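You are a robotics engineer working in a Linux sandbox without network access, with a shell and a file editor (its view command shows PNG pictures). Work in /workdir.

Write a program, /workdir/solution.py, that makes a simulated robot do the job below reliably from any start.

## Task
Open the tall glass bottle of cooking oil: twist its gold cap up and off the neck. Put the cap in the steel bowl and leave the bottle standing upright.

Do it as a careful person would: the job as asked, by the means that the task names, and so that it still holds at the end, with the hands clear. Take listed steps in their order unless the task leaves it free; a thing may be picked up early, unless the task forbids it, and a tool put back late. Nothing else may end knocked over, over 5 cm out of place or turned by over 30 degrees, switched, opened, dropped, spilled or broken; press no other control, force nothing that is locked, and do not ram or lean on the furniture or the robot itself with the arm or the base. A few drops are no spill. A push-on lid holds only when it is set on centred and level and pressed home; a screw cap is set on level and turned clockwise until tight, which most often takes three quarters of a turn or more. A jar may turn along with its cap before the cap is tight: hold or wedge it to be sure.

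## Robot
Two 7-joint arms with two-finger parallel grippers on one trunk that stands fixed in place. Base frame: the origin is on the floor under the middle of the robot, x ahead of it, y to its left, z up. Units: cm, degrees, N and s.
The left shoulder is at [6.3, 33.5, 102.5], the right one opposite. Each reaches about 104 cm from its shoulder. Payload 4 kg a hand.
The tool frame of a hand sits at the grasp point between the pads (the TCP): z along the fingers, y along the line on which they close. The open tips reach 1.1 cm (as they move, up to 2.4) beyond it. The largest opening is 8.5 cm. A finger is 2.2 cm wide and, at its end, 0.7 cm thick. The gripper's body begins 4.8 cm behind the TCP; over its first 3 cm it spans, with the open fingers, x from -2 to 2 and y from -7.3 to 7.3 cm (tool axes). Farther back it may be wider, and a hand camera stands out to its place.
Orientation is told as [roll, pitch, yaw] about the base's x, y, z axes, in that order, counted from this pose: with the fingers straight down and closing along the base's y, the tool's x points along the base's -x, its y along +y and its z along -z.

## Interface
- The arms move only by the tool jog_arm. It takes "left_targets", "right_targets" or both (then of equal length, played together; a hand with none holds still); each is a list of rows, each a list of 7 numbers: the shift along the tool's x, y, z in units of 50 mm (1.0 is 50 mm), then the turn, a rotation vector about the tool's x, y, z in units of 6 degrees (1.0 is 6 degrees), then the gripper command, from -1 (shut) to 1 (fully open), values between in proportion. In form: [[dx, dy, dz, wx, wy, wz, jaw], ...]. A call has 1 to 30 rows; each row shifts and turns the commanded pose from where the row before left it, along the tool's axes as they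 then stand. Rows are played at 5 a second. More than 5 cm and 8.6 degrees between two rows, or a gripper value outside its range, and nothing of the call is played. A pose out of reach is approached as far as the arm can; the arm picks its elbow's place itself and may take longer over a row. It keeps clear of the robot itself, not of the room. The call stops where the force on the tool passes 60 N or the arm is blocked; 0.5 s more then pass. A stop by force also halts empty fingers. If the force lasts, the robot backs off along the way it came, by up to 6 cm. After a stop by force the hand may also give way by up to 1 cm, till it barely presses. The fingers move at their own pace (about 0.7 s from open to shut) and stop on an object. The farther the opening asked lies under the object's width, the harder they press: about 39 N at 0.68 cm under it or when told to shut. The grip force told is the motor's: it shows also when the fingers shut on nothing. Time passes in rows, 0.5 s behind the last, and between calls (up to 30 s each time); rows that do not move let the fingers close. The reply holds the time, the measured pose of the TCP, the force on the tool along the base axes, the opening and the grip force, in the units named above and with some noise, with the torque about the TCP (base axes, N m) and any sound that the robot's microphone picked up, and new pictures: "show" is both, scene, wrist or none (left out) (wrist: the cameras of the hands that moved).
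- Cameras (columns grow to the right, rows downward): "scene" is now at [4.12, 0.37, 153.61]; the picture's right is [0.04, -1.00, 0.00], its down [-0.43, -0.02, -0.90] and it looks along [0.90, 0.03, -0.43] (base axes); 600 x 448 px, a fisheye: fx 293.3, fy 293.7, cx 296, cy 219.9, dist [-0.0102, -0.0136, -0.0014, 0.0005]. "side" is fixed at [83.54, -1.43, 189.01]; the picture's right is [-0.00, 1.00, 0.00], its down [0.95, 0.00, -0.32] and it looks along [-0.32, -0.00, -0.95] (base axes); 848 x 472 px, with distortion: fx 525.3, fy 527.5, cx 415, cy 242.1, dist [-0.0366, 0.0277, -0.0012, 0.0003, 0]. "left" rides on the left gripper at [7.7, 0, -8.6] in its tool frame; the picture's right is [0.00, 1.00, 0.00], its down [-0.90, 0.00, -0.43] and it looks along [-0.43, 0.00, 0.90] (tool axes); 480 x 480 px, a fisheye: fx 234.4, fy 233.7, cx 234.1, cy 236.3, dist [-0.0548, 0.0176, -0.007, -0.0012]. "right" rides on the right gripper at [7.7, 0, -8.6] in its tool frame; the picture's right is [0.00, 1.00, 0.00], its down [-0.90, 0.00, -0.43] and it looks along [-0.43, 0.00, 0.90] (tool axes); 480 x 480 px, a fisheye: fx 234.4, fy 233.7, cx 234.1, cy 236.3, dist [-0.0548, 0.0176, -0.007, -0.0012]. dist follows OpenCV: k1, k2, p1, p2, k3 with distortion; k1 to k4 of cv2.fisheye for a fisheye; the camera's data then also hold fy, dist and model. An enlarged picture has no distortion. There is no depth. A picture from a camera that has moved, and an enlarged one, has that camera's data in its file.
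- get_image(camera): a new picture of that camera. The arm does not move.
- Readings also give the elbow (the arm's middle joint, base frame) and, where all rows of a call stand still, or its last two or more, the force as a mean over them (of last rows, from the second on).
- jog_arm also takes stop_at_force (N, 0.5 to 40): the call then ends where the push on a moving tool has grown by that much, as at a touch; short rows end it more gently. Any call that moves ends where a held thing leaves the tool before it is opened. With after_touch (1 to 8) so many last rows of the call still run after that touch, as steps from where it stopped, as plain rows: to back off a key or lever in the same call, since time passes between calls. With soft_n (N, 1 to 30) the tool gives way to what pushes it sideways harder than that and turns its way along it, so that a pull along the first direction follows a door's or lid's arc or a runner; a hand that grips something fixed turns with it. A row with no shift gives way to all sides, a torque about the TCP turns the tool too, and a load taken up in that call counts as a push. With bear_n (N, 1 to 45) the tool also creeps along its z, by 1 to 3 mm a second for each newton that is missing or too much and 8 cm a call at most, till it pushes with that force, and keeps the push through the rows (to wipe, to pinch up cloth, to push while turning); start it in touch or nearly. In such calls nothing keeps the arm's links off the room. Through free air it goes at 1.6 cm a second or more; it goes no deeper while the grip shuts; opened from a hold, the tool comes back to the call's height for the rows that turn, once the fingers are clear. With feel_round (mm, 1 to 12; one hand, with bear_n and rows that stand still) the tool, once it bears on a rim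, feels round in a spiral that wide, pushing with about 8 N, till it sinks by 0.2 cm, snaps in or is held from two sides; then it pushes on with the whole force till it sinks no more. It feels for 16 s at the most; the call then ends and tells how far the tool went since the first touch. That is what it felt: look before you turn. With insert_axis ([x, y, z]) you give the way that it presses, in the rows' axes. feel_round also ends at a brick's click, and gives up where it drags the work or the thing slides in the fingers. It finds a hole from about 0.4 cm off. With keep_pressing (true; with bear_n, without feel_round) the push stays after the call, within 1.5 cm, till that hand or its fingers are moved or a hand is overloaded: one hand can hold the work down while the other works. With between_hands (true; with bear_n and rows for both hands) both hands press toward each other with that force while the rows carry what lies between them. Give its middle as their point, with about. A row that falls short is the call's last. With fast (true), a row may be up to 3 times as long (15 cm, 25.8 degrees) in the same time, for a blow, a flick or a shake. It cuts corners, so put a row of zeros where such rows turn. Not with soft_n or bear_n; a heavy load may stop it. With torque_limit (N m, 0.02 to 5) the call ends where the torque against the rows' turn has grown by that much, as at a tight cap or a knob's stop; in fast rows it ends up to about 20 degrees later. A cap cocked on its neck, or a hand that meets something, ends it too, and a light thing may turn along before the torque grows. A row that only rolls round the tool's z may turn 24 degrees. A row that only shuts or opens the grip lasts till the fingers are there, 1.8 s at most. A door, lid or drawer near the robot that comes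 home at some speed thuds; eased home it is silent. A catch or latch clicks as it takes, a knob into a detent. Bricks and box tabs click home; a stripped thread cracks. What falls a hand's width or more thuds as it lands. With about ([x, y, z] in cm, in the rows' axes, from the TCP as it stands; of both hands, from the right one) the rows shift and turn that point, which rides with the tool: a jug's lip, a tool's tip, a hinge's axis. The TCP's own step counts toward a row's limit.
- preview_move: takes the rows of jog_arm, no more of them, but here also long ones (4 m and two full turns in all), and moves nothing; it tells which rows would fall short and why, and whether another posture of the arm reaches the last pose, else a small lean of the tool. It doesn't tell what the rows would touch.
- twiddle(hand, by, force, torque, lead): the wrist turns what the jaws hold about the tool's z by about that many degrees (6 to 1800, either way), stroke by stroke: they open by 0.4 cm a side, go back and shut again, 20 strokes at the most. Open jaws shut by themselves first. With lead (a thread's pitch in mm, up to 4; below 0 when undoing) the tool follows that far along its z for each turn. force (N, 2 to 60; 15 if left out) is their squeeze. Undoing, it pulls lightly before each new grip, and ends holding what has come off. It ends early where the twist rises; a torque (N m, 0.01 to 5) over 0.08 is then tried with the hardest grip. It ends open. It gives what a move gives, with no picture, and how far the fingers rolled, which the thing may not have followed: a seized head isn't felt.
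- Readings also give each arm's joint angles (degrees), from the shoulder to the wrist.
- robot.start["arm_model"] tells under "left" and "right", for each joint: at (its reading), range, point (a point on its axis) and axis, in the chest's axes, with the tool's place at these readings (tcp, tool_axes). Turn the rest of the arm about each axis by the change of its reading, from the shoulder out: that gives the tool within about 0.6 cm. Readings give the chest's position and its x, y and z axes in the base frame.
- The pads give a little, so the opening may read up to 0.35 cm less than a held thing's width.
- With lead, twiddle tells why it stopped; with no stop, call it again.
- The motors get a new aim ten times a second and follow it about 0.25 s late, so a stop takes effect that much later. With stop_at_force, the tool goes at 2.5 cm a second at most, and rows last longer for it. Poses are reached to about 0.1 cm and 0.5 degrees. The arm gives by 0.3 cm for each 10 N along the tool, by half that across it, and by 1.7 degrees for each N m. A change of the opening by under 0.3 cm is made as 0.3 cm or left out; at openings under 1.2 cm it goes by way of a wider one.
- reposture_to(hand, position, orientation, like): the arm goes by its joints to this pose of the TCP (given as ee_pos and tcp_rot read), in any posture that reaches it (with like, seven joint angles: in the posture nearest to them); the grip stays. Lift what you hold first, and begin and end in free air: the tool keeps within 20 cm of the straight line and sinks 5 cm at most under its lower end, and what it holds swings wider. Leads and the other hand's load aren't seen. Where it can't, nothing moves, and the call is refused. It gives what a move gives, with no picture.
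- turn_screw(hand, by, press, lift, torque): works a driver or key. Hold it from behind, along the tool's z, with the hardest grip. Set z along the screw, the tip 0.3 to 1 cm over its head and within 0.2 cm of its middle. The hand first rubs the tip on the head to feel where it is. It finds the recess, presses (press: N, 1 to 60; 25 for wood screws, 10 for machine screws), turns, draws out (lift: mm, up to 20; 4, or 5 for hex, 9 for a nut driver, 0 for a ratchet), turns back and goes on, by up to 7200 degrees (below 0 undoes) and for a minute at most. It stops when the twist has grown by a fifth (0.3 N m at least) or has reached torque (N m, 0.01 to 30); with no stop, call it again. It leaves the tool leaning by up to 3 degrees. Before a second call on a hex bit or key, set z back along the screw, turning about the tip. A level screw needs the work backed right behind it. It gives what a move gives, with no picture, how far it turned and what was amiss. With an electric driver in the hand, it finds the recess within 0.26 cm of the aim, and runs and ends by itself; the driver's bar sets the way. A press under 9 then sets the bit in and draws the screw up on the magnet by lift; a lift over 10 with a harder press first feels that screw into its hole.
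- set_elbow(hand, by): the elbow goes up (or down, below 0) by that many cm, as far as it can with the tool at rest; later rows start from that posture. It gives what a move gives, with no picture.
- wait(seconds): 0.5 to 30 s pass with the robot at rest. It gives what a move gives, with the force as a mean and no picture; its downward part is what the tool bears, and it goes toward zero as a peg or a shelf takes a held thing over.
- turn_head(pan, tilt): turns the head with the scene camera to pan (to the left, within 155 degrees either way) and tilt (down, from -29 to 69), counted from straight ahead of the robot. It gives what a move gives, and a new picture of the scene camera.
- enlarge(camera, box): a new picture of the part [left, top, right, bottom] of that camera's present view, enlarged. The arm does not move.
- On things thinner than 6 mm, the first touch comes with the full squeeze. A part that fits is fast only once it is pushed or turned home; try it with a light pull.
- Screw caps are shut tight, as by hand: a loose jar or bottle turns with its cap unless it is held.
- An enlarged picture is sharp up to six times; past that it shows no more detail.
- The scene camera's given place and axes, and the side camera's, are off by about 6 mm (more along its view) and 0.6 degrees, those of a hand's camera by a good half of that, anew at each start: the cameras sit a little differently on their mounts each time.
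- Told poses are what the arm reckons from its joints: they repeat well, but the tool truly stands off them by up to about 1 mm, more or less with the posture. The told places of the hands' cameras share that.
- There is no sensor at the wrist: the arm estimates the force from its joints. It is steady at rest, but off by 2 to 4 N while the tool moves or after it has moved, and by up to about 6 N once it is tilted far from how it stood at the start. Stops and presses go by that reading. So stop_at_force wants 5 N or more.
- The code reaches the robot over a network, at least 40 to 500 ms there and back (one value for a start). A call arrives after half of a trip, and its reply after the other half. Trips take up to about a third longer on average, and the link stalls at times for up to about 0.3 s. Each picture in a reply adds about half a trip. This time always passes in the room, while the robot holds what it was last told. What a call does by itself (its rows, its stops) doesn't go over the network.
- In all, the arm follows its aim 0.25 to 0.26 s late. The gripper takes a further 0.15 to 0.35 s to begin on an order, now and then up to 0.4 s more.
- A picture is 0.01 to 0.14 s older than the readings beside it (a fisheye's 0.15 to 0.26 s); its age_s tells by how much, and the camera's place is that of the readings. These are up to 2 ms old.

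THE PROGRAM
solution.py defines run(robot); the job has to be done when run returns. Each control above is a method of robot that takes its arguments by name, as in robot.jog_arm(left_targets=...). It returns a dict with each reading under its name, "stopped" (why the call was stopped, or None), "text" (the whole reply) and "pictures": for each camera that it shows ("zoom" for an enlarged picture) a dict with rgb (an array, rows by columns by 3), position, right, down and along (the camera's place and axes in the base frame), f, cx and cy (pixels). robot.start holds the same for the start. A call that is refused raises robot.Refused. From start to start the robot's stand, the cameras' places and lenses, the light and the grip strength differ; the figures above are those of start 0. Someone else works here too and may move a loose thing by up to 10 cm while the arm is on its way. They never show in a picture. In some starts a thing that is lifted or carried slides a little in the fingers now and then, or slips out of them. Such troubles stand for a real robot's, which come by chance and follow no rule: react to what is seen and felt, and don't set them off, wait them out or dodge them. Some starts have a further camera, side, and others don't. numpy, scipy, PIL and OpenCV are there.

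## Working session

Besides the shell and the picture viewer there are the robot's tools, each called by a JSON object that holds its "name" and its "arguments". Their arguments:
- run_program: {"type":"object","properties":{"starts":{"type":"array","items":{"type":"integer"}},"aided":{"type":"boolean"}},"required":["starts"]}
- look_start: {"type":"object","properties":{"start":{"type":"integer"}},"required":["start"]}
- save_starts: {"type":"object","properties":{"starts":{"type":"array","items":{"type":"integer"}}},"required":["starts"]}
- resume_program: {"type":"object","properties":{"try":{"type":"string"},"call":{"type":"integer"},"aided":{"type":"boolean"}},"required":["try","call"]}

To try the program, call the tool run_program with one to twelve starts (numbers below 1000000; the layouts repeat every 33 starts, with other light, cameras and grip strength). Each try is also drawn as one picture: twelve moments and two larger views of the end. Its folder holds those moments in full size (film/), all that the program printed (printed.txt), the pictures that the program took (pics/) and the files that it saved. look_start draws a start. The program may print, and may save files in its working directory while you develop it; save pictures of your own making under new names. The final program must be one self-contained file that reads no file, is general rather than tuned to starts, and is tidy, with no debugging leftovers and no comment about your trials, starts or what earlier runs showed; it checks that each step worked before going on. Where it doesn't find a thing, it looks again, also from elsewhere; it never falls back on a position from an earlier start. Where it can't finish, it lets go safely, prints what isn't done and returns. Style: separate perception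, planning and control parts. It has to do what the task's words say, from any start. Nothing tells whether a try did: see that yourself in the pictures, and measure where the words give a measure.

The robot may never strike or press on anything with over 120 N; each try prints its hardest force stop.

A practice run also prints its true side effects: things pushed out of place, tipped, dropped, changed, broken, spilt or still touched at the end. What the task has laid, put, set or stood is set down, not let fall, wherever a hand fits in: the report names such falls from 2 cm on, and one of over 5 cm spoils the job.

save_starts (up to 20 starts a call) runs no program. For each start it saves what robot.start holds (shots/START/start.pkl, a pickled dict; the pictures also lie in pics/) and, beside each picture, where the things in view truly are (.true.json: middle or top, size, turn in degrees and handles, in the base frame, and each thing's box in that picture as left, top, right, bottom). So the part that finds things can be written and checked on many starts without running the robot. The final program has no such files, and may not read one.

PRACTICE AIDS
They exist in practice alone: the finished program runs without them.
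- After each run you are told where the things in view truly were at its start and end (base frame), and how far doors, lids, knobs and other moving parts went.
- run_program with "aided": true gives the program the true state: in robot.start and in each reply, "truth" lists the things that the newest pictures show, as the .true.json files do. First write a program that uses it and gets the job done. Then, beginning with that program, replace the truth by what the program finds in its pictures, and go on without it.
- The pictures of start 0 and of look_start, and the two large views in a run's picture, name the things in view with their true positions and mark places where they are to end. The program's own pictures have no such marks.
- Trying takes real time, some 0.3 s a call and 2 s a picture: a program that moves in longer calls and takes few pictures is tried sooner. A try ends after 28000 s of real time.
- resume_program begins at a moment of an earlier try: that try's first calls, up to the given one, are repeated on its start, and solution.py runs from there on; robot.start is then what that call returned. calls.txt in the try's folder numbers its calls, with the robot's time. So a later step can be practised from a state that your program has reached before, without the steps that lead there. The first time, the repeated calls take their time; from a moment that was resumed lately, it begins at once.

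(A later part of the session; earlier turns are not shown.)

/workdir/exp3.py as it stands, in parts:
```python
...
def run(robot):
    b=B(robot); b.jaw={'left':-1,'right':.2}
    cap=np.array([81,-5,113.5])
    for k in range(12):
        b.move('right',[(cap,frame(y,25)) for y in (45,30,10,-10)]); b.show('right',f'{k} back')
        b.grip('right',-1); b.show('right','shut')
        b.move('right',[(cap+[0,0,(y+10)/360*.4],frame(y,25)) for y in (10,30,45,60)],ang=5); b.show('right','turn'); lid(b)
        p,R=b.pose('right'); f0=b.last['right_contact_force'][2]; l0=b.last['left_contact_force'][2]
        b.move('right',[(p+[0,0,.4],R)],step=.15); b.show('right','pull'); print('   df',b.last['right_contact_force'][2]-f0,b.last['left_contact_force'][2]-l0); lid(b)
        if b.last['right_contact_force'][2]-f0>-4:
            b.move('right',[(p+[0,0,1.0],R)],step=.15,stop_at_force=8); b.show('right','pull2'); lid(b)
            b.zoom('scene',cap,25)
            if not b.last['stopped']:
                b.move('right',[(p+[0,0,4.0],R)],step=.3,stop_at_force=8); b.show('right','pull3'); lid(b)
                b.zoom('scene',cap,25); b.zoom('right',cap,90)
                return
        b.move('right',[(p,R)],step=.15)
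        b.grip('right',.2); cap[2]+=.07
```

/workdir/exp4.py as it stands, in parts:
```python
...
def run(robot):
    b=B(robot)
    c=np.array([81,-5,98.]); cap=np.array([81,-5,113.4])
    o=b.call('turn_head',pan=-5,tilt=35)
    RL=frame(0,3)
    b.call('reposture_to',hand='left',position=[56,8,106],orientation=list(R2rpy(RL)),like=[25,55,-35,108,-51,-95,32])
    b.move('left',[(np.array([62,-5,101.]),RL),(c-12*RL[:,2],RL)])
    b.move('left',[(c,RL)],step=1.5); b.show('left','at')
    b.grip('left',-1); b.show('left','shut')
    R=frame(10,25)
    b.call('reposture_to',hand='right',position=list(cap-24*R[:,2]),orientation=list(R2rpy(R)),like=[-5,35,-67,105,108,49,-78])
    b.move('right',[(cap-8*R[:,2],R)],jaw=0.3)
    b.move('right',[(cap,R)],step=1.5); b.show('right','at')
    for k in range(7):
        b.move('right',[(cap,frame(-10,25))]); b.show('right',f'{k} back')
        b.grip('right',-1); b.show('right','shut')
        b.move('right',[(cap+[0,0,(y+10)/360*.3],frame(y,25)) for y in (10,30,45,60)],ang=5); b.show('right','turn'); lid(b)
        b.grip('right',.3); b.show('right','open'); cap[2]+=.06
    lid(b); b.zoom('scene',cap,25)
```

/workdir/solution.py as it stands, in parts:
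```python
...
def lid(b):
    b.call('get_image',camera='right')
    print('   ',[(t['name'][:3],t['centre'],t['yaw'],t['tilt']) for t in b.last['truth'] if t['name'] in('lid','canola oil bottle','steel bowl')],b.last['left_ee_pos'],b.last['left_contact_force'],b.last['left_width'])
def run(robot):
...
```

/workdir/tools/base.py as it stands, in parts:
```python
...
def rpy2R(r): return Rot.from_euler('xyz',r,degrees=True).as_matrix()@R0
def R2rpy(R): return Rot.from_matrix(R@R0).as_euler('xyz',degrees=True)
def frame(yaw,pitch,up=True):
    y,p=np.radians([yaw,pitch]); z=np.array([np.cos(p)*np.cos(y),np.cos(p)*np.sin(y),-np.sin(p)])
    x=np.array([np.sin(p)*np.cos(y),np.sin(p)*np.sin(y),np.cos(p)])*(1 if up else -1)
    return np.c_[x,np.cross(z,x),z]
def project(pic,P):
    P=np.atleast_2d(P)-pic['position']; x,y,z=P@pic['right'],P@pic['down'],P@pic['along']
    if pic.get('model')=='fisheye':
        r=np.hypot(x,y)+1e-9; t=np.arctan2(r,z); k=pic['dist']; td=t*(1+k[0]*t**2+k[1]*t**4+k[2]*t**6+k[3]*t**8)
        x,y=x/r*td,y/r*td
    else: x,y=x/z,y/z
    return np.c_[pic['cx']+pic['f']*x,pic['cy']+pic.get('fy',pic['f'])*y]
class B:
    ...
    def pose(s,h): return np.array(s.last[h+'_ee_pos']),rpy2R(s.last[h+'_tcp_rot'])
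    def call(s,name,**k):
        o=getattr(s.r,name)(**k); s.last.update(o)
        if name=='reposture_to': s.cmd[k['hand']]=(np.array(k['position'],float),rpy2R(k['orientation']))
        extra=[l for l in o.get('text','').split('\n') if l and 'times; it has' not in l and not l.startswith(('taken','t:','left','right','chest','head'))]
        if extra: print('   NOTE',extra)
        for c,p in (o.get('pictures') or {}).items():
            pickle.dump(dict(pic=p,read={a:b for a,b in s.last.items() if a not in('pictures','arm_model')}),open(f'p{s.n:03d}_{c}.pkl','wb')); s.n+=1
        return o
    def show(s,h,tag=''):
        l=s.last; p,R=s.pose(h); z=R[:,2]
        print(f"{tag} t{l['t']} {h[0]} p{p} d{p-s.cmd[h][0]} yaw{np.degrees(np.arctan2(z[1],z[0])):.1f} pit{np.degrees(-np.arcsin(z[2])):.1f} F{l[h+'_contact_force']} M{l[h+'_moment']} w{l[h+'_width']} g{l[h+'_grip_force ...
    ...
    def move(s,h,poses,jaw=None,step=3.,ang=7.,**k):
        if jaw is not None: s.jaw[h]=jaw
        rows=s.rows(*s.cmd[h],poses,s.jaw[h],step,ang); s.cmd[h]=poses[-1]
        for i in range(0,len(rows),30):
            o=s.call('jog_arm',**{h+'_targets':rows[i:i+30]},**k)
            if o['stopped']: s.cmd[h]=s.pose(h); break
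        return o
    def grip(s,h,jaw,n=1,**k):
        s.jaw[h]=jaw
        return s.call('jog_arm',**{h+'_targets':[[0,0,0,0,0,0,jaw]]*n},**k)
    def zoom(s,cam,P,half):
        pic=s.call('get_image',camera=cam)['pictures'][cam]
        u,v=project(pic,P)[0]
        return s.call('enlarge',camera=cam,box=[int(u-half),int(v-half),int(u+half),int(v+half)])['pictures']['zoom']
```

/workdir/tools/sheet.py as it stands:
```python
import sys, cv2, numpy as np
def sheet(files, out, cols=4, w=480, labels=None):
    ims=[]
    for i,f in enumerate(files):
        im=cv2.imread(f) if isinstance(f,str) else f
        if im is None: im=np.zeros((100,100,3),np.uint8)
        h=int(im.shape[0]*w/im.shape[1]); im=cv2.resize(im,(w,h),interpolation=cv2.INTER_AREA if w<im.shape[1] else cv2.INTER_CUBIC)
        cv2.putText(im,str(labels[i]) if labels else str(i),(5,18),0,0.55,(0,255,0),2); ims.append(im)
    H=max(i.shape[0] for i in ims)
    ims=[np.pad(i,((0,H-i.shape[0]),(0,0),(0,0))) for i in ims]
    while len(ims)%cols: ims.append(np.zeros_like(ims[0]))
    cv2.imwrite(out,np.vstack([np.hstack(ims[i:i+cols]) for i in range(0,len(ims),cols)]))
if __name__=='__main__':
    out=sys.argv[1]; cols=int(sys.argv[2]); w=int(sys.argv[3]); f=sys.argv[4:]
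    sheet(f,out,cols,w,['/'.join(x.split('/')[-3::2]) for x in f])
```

{"name": "resume_program", "arguments": {"try": "runs/006_start0", "call": 44, "aided": true}}

```text
start 0: the program ran to its end; ended at 203 s after 49 calls; force stops 0; side effects: none; picture: runs/007_start0/film.png
truly, at the start (base frame, cm): canola oil bottle middle [81.0, -5.0, 99.4], turned 180.0 degrees
truly, at the end (base frame, cm): canola oil bottle middle [81.0, -5.0, 99.4], turned -180.0 degrees; steel bowl middle [68.0, -19.0, 88.2], turned 180.0 degrees; lid middle [70.5, -19.0, 86.4], turned -100.0 degrees; washing machine program dial middle [55.6, -1.5, 77.6], turned to -0.0 degrees (shut 0.0, open 315.0); washing machine soap drawer middle [64.7, 16.5, 77.0], slid to 0.0 (shut 0.0, open 20.0); washing machine stop cock middle [107.0, 12.0, 99.7], turned to 90.0 degrees (shut 0.0, open 90.0)
truly, parts that move: washing machine program dial turns from 0 (shut) to 315 (open) degrees: -0 at the start, -0 to -0 on the way, -0 at the end; washing machine soap drawer slides from 0 (shut) to 200 (open) mm: 0 at the start, 0 to 0 on the way, 0 at the end; washing machine stop cock turns from 0 (shut) to 90 (open) degrees: 90 at the start, 90 to 90 on the way, 90 at the end; washing machine power button slides from 0 (shut) to 2 (open) mm: -0 at the start, -0 to -0 on the way, -0 at the end; washing machine start button slides from 0 (shut) to 2 (open) mm: -0 at the start, -0 to -0 on the way, -0 at the end
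.0, 0), ('ste', [68.0, -19.0, 88.2], 180.0, 0)] [80.99, -5.0, 98.05] [1.6, -1.9, -5.4] 6.12
lift t180.0 r p[81.06 -4.92 116.96] d[0.05 0.08 0.02] yaw60.2 pit24.6 F[-1.6, -0.2, 1.3] M[-0.49, 0.2, -0.18] w3.2 g39.0 q[-79, 48, 23, 46, 42] 
    [('can', [81.0, -5.0, 99.4], -180.0, 0), ('lid', [81.1, -5.0, 116.9], -44.0, 0), ('ste', [68.0, -19.0, 88.2], 180.0, 0)] [80.99, -5.0, 98.05] [1.3, -1.7, -5.2] 6.12
over t185.2 r p[68.01 -18.93 97.02] d[0.01 0.07 0.02] yaw18.8 pit80.0 F[-3.3, 0.4, 1.6] M[-0.04, -0.48, -0.07] w3.2 g38.7 q[-40, 61, 30, 72, -10] 
    [('can', [81.0, -5.0, 99.4], -180.0, 0), ('lid', [68.0, -19.1, 97.0], -78.0, 55), ('ste', [68.0, -19.0, 88.2], 180.0, 0)] [80.99, -5.0, 98.05] [1.1, -0.7, -5.5] 6.12
in t187.6 r p[68.08 -19.01 89.97] d[0.08 -0.01 -0.03] yaw18.9 pit80.0 F[-1.6, 0.5, 2.0] M[-0.1, -0.22, -0.09] w3.2 g38.7 q[-38, 68, 32, 62, -12] 
    [('can', [81.0, -5.0, 99.4], -180.0, 0), ('lid', [68.1, -19.1, 90.0], -78.0, 55), ('ste', [68.0, -19.0, 88.2], 180.0, 0)] [80.99, -5.0, 98.05] [1.3, -0.7, -5.6] 6.12
   NOTE ["stopped in row 14 (right hand): the force on the tool changed by as much as was asked; the commanded pose now lies on the row's line, as far along as the tool got"]
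touch t191.6 r p[68.09 -19.00 87.85] d[0.00 0.00 0.00] yaw19.5 pit80.0 F[-1.7, 1.0, 1.4] M[-0.24, -0.03, -0.05] w3.2 g39.1 q[-37, 69, 32, 59, -13] stopped in row 14 (right hand): the force on the tool changed by as much as was asked; the commanded pose now lies on the row's line, as far along as the tool got
    [('can', [81.0, -5.0, 99.4], -180.0, 0), ('ste', [68.0, -19.0, 88.2], 180.0, 0), ('lid', [68.1, -19.1, 87.9], -78.0, 55)] [80.99, -5.0, 98.05] [1.5, -0.7, -4.9] 6.12
open t194.2 r p[68.09 -18.98 87.85] d[0.00 0.02 0.00] yaw19.5 pit79.9 F[-1.5, 1.5, 0.9] M[-0.27, -0.03, -0.06] w5.15 g0.0 q[-37, 69, 32, 59, -13] 
    [('can', [81.0, -5.0, 99.4], -180.0, 0), ('ste', [68.0, -19.0, 88.2], 180.0, 0), ('lid', [70.5, -19.0, 86.4], -100.0, 180)] [80.99, -5.0, 98.05] [0.7, -0.6, -5.1] 6.12
up t196.7 r p[68.10 -18.97 97.10] d[0.10 0.03 0.10] yaw19.5 pit79.9 F[-1.2, 0.8, -1.9] M[-0.09, -0.14, -0.05] w5.15 g0.1 q[-38, 60, 29, 72, -9] 
    [('can', [81.0, -5.0, 99.4], -180.0, 0), ('ste', [68.0, -19.0, 88.2], 180.0, 0), ('lid', [70.5, -19.0, 86.4], -100.0, 180)] [80.98, -5.0, 98.05] [1.2, -0.7, -5.3] 6.12
    [('can', [81.0, -5.0, 99.4], -180.0, 0), ('ste', [68.0, -19.0, 88.2], 180.0, 0), ('lid', [70.5, -19.0, 86.4], -100.0, 180)] [66.04, -5.0, 98.8] [1.2, -0.2, -5.6] 8.5
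```

```bash
cd /workdir && d=$(ls -d runs/* | tail -1); head -26 $d/printed.txt | cut -c1-190; python3 tools/sheet.py viz/a.png 3 500 $d/pics/*zoom*.png $(ls $d/pics/*_right.png | tail -7 | head -1)
```

```text
start t109.8 r p[81.02 -4.99 113.41] d[0.00 0.00 0.00] yaw60.1 pit24.6 F[0.1, 0.4, 2.3] M[-0.46, 0.25, 0.14] w5.54 g0.0 q[-79, 53, 24, 42, 43] 
0 1 [81.02 -4.99 113.41]
0 1 [81.02 -4.99 113.41]
0.0008 30 [81.02 -4.99 113.41]
0.0008 30 [81.02 -4.99 113.41]
0.004 30 [81.08 -4.82 113.89]
0.004 30 [81.22 -4.56 114.43]
-0.004 30 [81.08 -4.75 113.90]
-0.004 30 [80.99 -5.01 113.47]
-0.0008 30 [80.99 -5.01 113.46]
-0.0008 30 [80.99 -5.01 113.46]
0.02 1 [80.99 -5.01 113.46]
0.02 1 [81.01 -4.93 113.54]
-0.02 1 [81.01 -4.93 113.54]
-0.02 1 [81.00 -5.03 113.43]
shut t171.5 r p[81.01 -5.00 113.44] d[0.01 0.03 0.01] yaw60.2 pit24.6 F[-0.4, 1.7, 3.2] M[-0.58, 0.22, -0.12] w3.2 g38.7 q[-79, 53, 24, 42, 43] 
    [('can', [81.0, -5.0, 99.4], -180.0, 0), ('lid', [81.0, -5.0, 113.5], -44.0, 0), ('ste', [68.0, -19.0, 88.2], 180.0, 0)] [81.01, -5.0, 98.05] [1.8, -2.3, -5.6] 6.12
lift t173.2 r p[81.00 -5.03 113.90] d[-0.01 -0.03 -0.04] yaw60.2 pit24.6 F[-0.4, 0.7, 0.1] M[-0.26, 0.07, -0.14] w3.2 g39.0 q[-79, 52, 24, 42, 43] 
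    [('can', [81.0, -5.0, 99.4], -180.0, 0), ('lid', [81.0, -5.1, 113.9], -44.0, 0), ('ste', [68.0, -19.0, 88.2], 180.0, 0)] [80.99, -5.0, 98.05] [1.3, -1.7, -5.0] 6.12
lift t174.7 r p[81.00 -5.00 114.40] d[-0.01 0.00 -0.04] yaw60.3 pit24.6 F[-1.8, 0.1, 0.5] M[-0.29, 0.06, -0.17] w3.2 g38.3 q[-79, 51, 23, 43, 43] 
    [('can', [81.0, -5.0, 99.4], -180.0, 0), ('lid', [81.1, -5.0, 114.4], -44.0, 0), ('ste', [68.0, -19.0, 88.2], 180.0, 0)] [80.99, -5.0, 98.05] [1.0, -1.4, -5.6] 6.12
lift t176.2 r p[81.03 -4.98 114.96] d[0.02 0.02 0.02] yaw60.2 pit24.6 F[-1.6, 1.3, 0.0] M[-0.29, -0.01, -0.3] w3.2 g38.5 q[-79, 51, 23, 44, 43] 
    [('can', [81.0, -5.0, 99.4], -180.0, 0), ('lid', [81.1, -5.0, 115.0], -44.0, 0), ('ste', [68.0, -19.0, 88.2], 180.0, 0)] [80.99, -5.0, 98.05] [1.8, -2.0, -5.6] 6.12
lift t177.7 r p[81.04 -4.94 115.43] d[0.03 0.06 -0.01] yaw60.3 pit24.6 F[-2.4, 0.5, -0.1] M[-0.17, -0.01, -0.27] w3.2 g39.1 q[-79, 50, 23, 44, 43] 
    [('can', [81.0, -5.0, 99.4], -180.0, 0), ('lid', [81.1, -5.0, 115.4], -44.0, 0), ('ste', [68.0, -19.0, 88.2], 180.0, 0)] [80.99, -5.0, 98.05] [1.6, -1.9, -5.4] 6.12
lift t180.0 r p[81.06 -4.92 116.96] d[0.05 0.08 0.02] yaw60.2 pit24.6 F[-1.6, -0.2, 1.3] M[-0.49, 0.2, -0.18] w3.2 g39.0 q[-79, 48, 23, 46, 42] 
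```

View /workdir/viz/a.png

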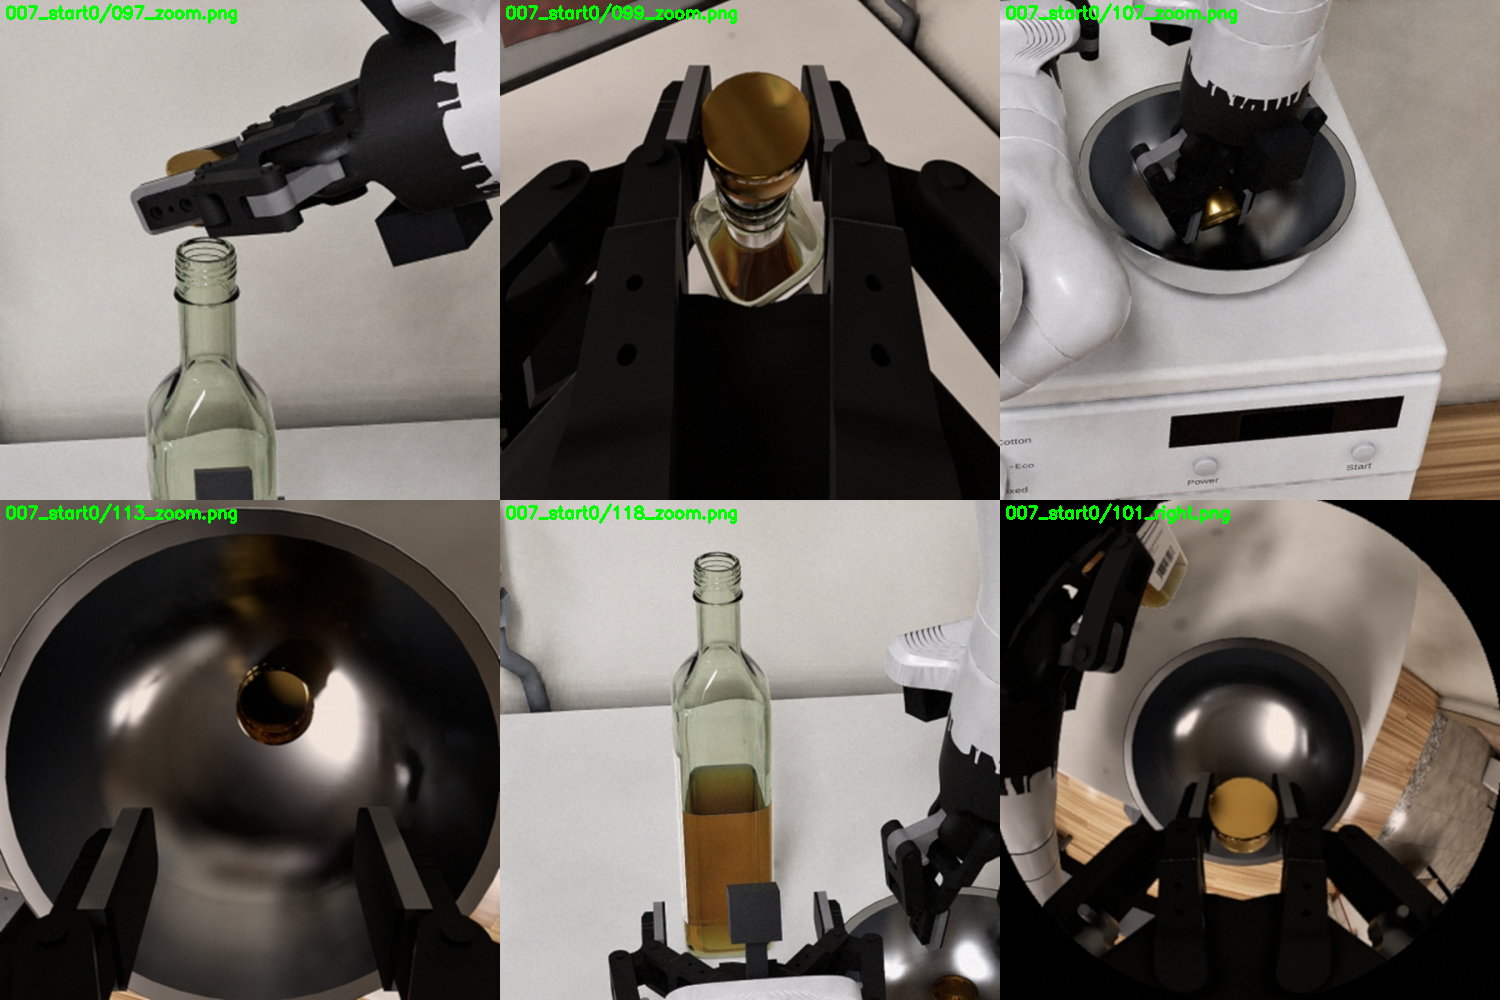

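```bash
cd /workdir && python3 - <<'E'
import sys,glob; sys.path.insert(0,'/workdir/tools')
from base import *
import json
d=pickle.load(open(sorted(glob.glob('runs/007_start0/p*zoom.pkl'))[0],'rb')); p=d['pic']; r=d['read']
P=np.array(r['right_ee_pos']); R=rpy2R(r['right_tcp_rot'])
off=np.array([207,252])*1.2-project(p,[81,-5,113.8])[0]
d2=pickle.load(open(sorted(glob.glob('runs/007_start0/p*scene.pkl'))[0],'rb'))['pic']
def draw(p,off,s):
    im=cv2.resize(p['rgb'][...,::-1],None,fx=s,fy=s,interpolation=cv2.INTER_CUBIC)
    for x in range(-10,13,2):
        for z in range(-32,5,2):
            u,v=(project(p,P+R@[x,0,z])[0]+off+.5)*s
            cv2.circle(im,(int(u),int(v)),3 if x%10==0 and z%10==0 else 1,(0,255,0) if x%10==0 or z%10==0 else (0,0,255),-1)
    return im
a=draw(p,off,1.2); b=draw(d2,off*d2['f']/p['f'],6); u,v=project(d2,P+R@[0,0,-14])[0]*6
cv2.imwrite('viz/a.png',np.hstack([a,b[int(v)-360:int(v)+360,int(u)-480:int(u)+480]]))
E
```

```text
(no output)
```

View /workdir/viz/a.png

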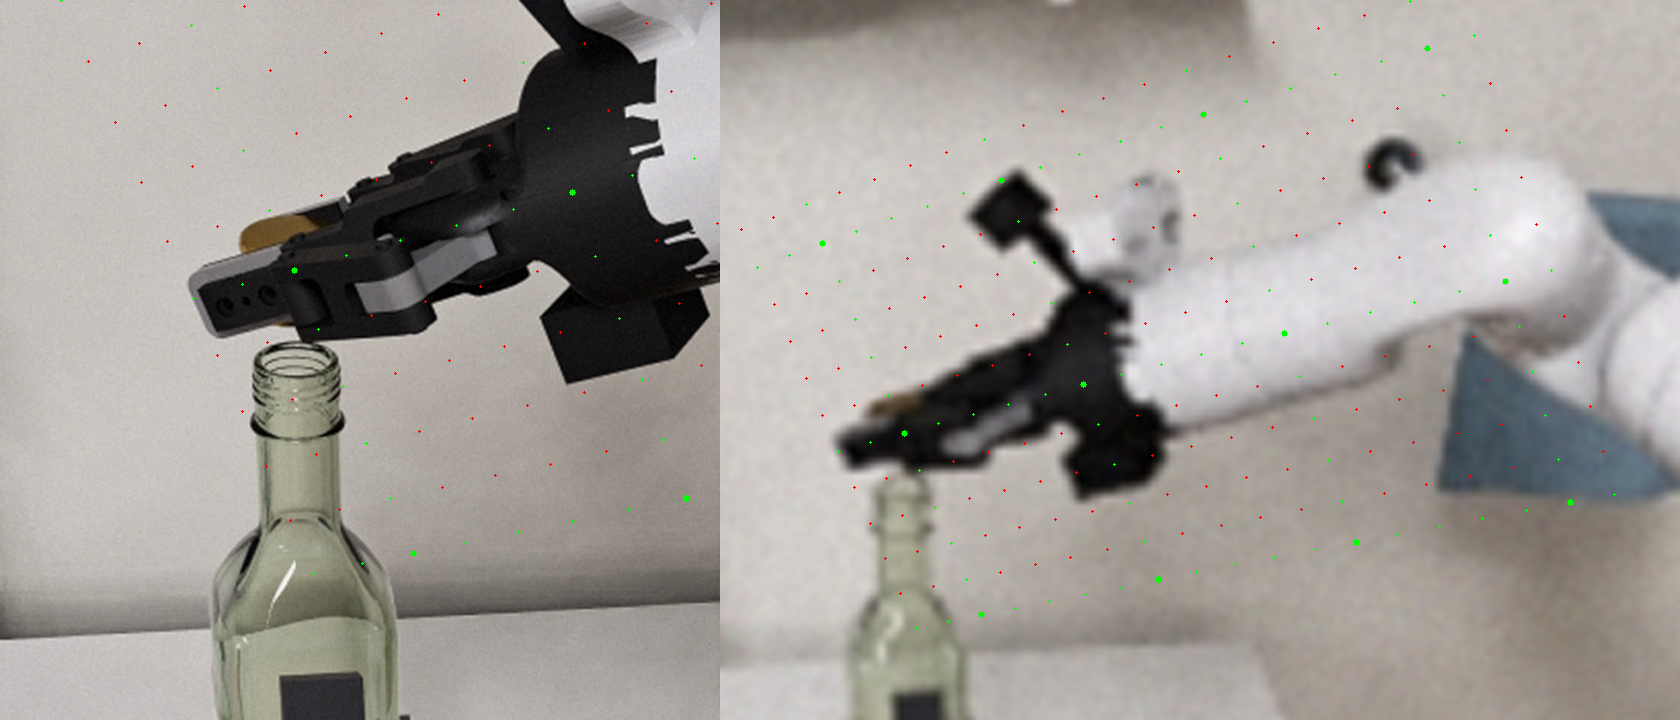

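```bash
cd /workdir && cat > exp6.py <<'E'
import json
class T:
    def __init__(s,b): s.b=b; s.known={}; s.log=[]
    def look(s,tag,*cams):
        for c in cams:
            s.b.call('get_image',camera=c); s.note(tag+'_'+c)
    def note(s,tag):
        for t in s.b.last['truth']:
            n=t['name']
            if n in('lid','canola oil bottle','steel bowl'):
                old=s.known.get(n)
                if old is None or np.linalg.norm(np.subtract(old['centre'],t['centre']))>(1. if n!='lid' else 1e9): print('  TRUTH',tag,s.b.last['t'],n,t['centre'],t['yaw'],t['tilt'])
                s.known[n]=t
        s.log.append((s.b.n-1,tag,dict(s.known))); json.dump(s.log,open('log.json','w'))
    def __getitem__(s,n): return np.array(s.known[n]['centre'])
def run(robot):
    b=B(robot); t=T(b); Z=np.array([0,0,1.]); BO='canola oil bottle'
    def mv(h,poses,**k):
        b.cmd[h]=b.pose(h); o=b.move(h,poses,**k)
        if o['stopped'] or np.linalg.norm(b.pose(h)[0]-poses[-1][0])>.4: b.show(h,'OFF')
    b.call('turn_head',pan=0,tilt=35); t.note('a_scene')
    b.zoom('scene',t[BO],55); t.note('a_zoom')
    def aim(p): d=t[BO]-p; return np.degrees(np.arctan2(d[1],d[0]))
    p=np.array([52,10,116.]); b.call('reposture_to',hand='left',position=list(p),orientation=list(R2rpy(frame(aim(p),25))),like=[25,35,-35,120,-50,-60,30]); b.show('left','rep')
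    p=np.array([54,-17,122.]); b.call('reposture_to',hand='right',position=list(p),orientation=list(R2rpy(frame(aim(p),25))),like=[-5,35,-67,105,108,49,-78]); b.show('right','rep')
    t.look('b','left','right','scene')
    RL=frame(0,3)
    for back in (20,13,7.5):
        for k in range(3):
            c=t[BO]*[1,1,0]+98.3*Z
            mv('left',[(c-back*RL[:,2],RL)],step=2.5); t.look(f'c{back}','left','right')
            if np.linalg.norm((t[BO]-c)[:2])<.5: break
    mv('left',[(c,RL)],step=1.5); t.look('d','left')
    b.grip('left',-1); b.show('left','shut'); t.look('e','right')
    cap=t[BO]*[1,1,0]+113.3*Z
    d=cap-[6.3,-33.5,102.5]; mid=np.degrees(np.arctan2(d[1],d[0])); D=np.linalg.norm(d); el=np.arcsin(d[2]/D); pit=25
    cone=(D*D+30.95**2-71**2)/(2*D*30.95); half=min(35,np.degrees(np.arccos(min(1,(cone+np.sin(el)*np.sin(np.radians(pit)))/np.cos(el)/np.cos(np.radians(pit))))))
    print('swing',mid,half); y0,y1=mid-half,mid+half
    def at(y,back=.6,dz=0): R=frame(y,pit); return (cap+dz*Z-back*R[:,2],R)
    mv('right',[at(y1,12)],jaw=.3); b.zoom('right',cap,55); t.note('f_zoom')
    mv('right',[at(y,12) for y in np.linspace(y1,y0,11)[1:]]); b.zoom('right',cap,55); t.note('g_zoom')
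    mv('right',[at(y0)],step=1.5); t.look('h','right')
    done=0
    while True:
        b.grip('right',-1); w=b.last['right_width']
        b.cmd['right']=at(y0); b.move('right',[at(y) for y in np.linspace(y0,y1,13)[1:]]); done+=y1-y0
        t.look('i','right'); L=t.known['lid']; print('stroke',done,w,L['centre'],L['yaw'],L['tilt'],b.last['right_contact_force'],b.last['left_contact_force'],b.last['stopped'])
        if done>200:
            l0=b.last['left_ee_pos'][2]; r0=b.last['right_ee_pos'][2]; f0=b.last['right_contact_force'][2]
            b.move('right',[at(y1,dz=.8)],step=.2); dl=b.last['left_ee_pos'][2]-l0
            print('  pull: left %.2f right %.2f df %.1f'%(dl,b.last['right_ee_pos'][2]-r0,b.last['right_contact_force'][2]-f0))
            if dl<.12 and b.last['right_contact_force'][2]-f0>-5 and done>270: break
            b.move('right',[at(y1)],step=.2)
        if done>700: return
        b.grip('right',.3); mv('right',[at(y) for y in np.linspace(y1,y0,11)[1:]])
    def held(tag):
        t.look(tag,'right'); p,R=b.pose('right'); print(tag,b.last['t'],'w',b.last['right_width'],'in hand',R.T@(t['lid']-p),t['lid'],b.last['stopped'])
    mv('right',[at(y1,dz=3.5)],step=.5); held('j')
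    mv('right',[at(y1,10,-.5)],step=1.5); held('k'); b.zoom('scene',cap-8*Z,45); t.note('k_zoom')
    b.grip('left',1); mv('left',[(c-9*RL[:,2],RL),(np.array([52,10,116.]),frame(-20,25))],step=2.5); t.look('l','left','scene'); held('l')
    for h in (20,12):
        bowl=t['steel bowl']*[1,1,0]+85*Z
        mv('right',[(bowl+h*Z,frame(20,55 if h>15 else 72))],step=2); held(f'm{h}')
    bowl=t['steel bowl']*[1,1,0]+85*Z; R=frame(20,72)
    mv('right',[(bowl+4.2*Z,R)],step=1.5); held('n')
    b.move('right',[(bowl+1*Z,R)],step=.2,stop_at_force=5); b.show('right','touch'); held('o')
    b.grip('right',.2); mv('right',[(bowl+12*Z,R)],step=1.5); held('p'); b.zoom('right',bowl,70); t.note('p_zoom'); b.zoom('scene',bowl,40); t.note('q_zoom')
E
cat tools/base.py exp6.py > solution.py
```

```text
(no output)
```

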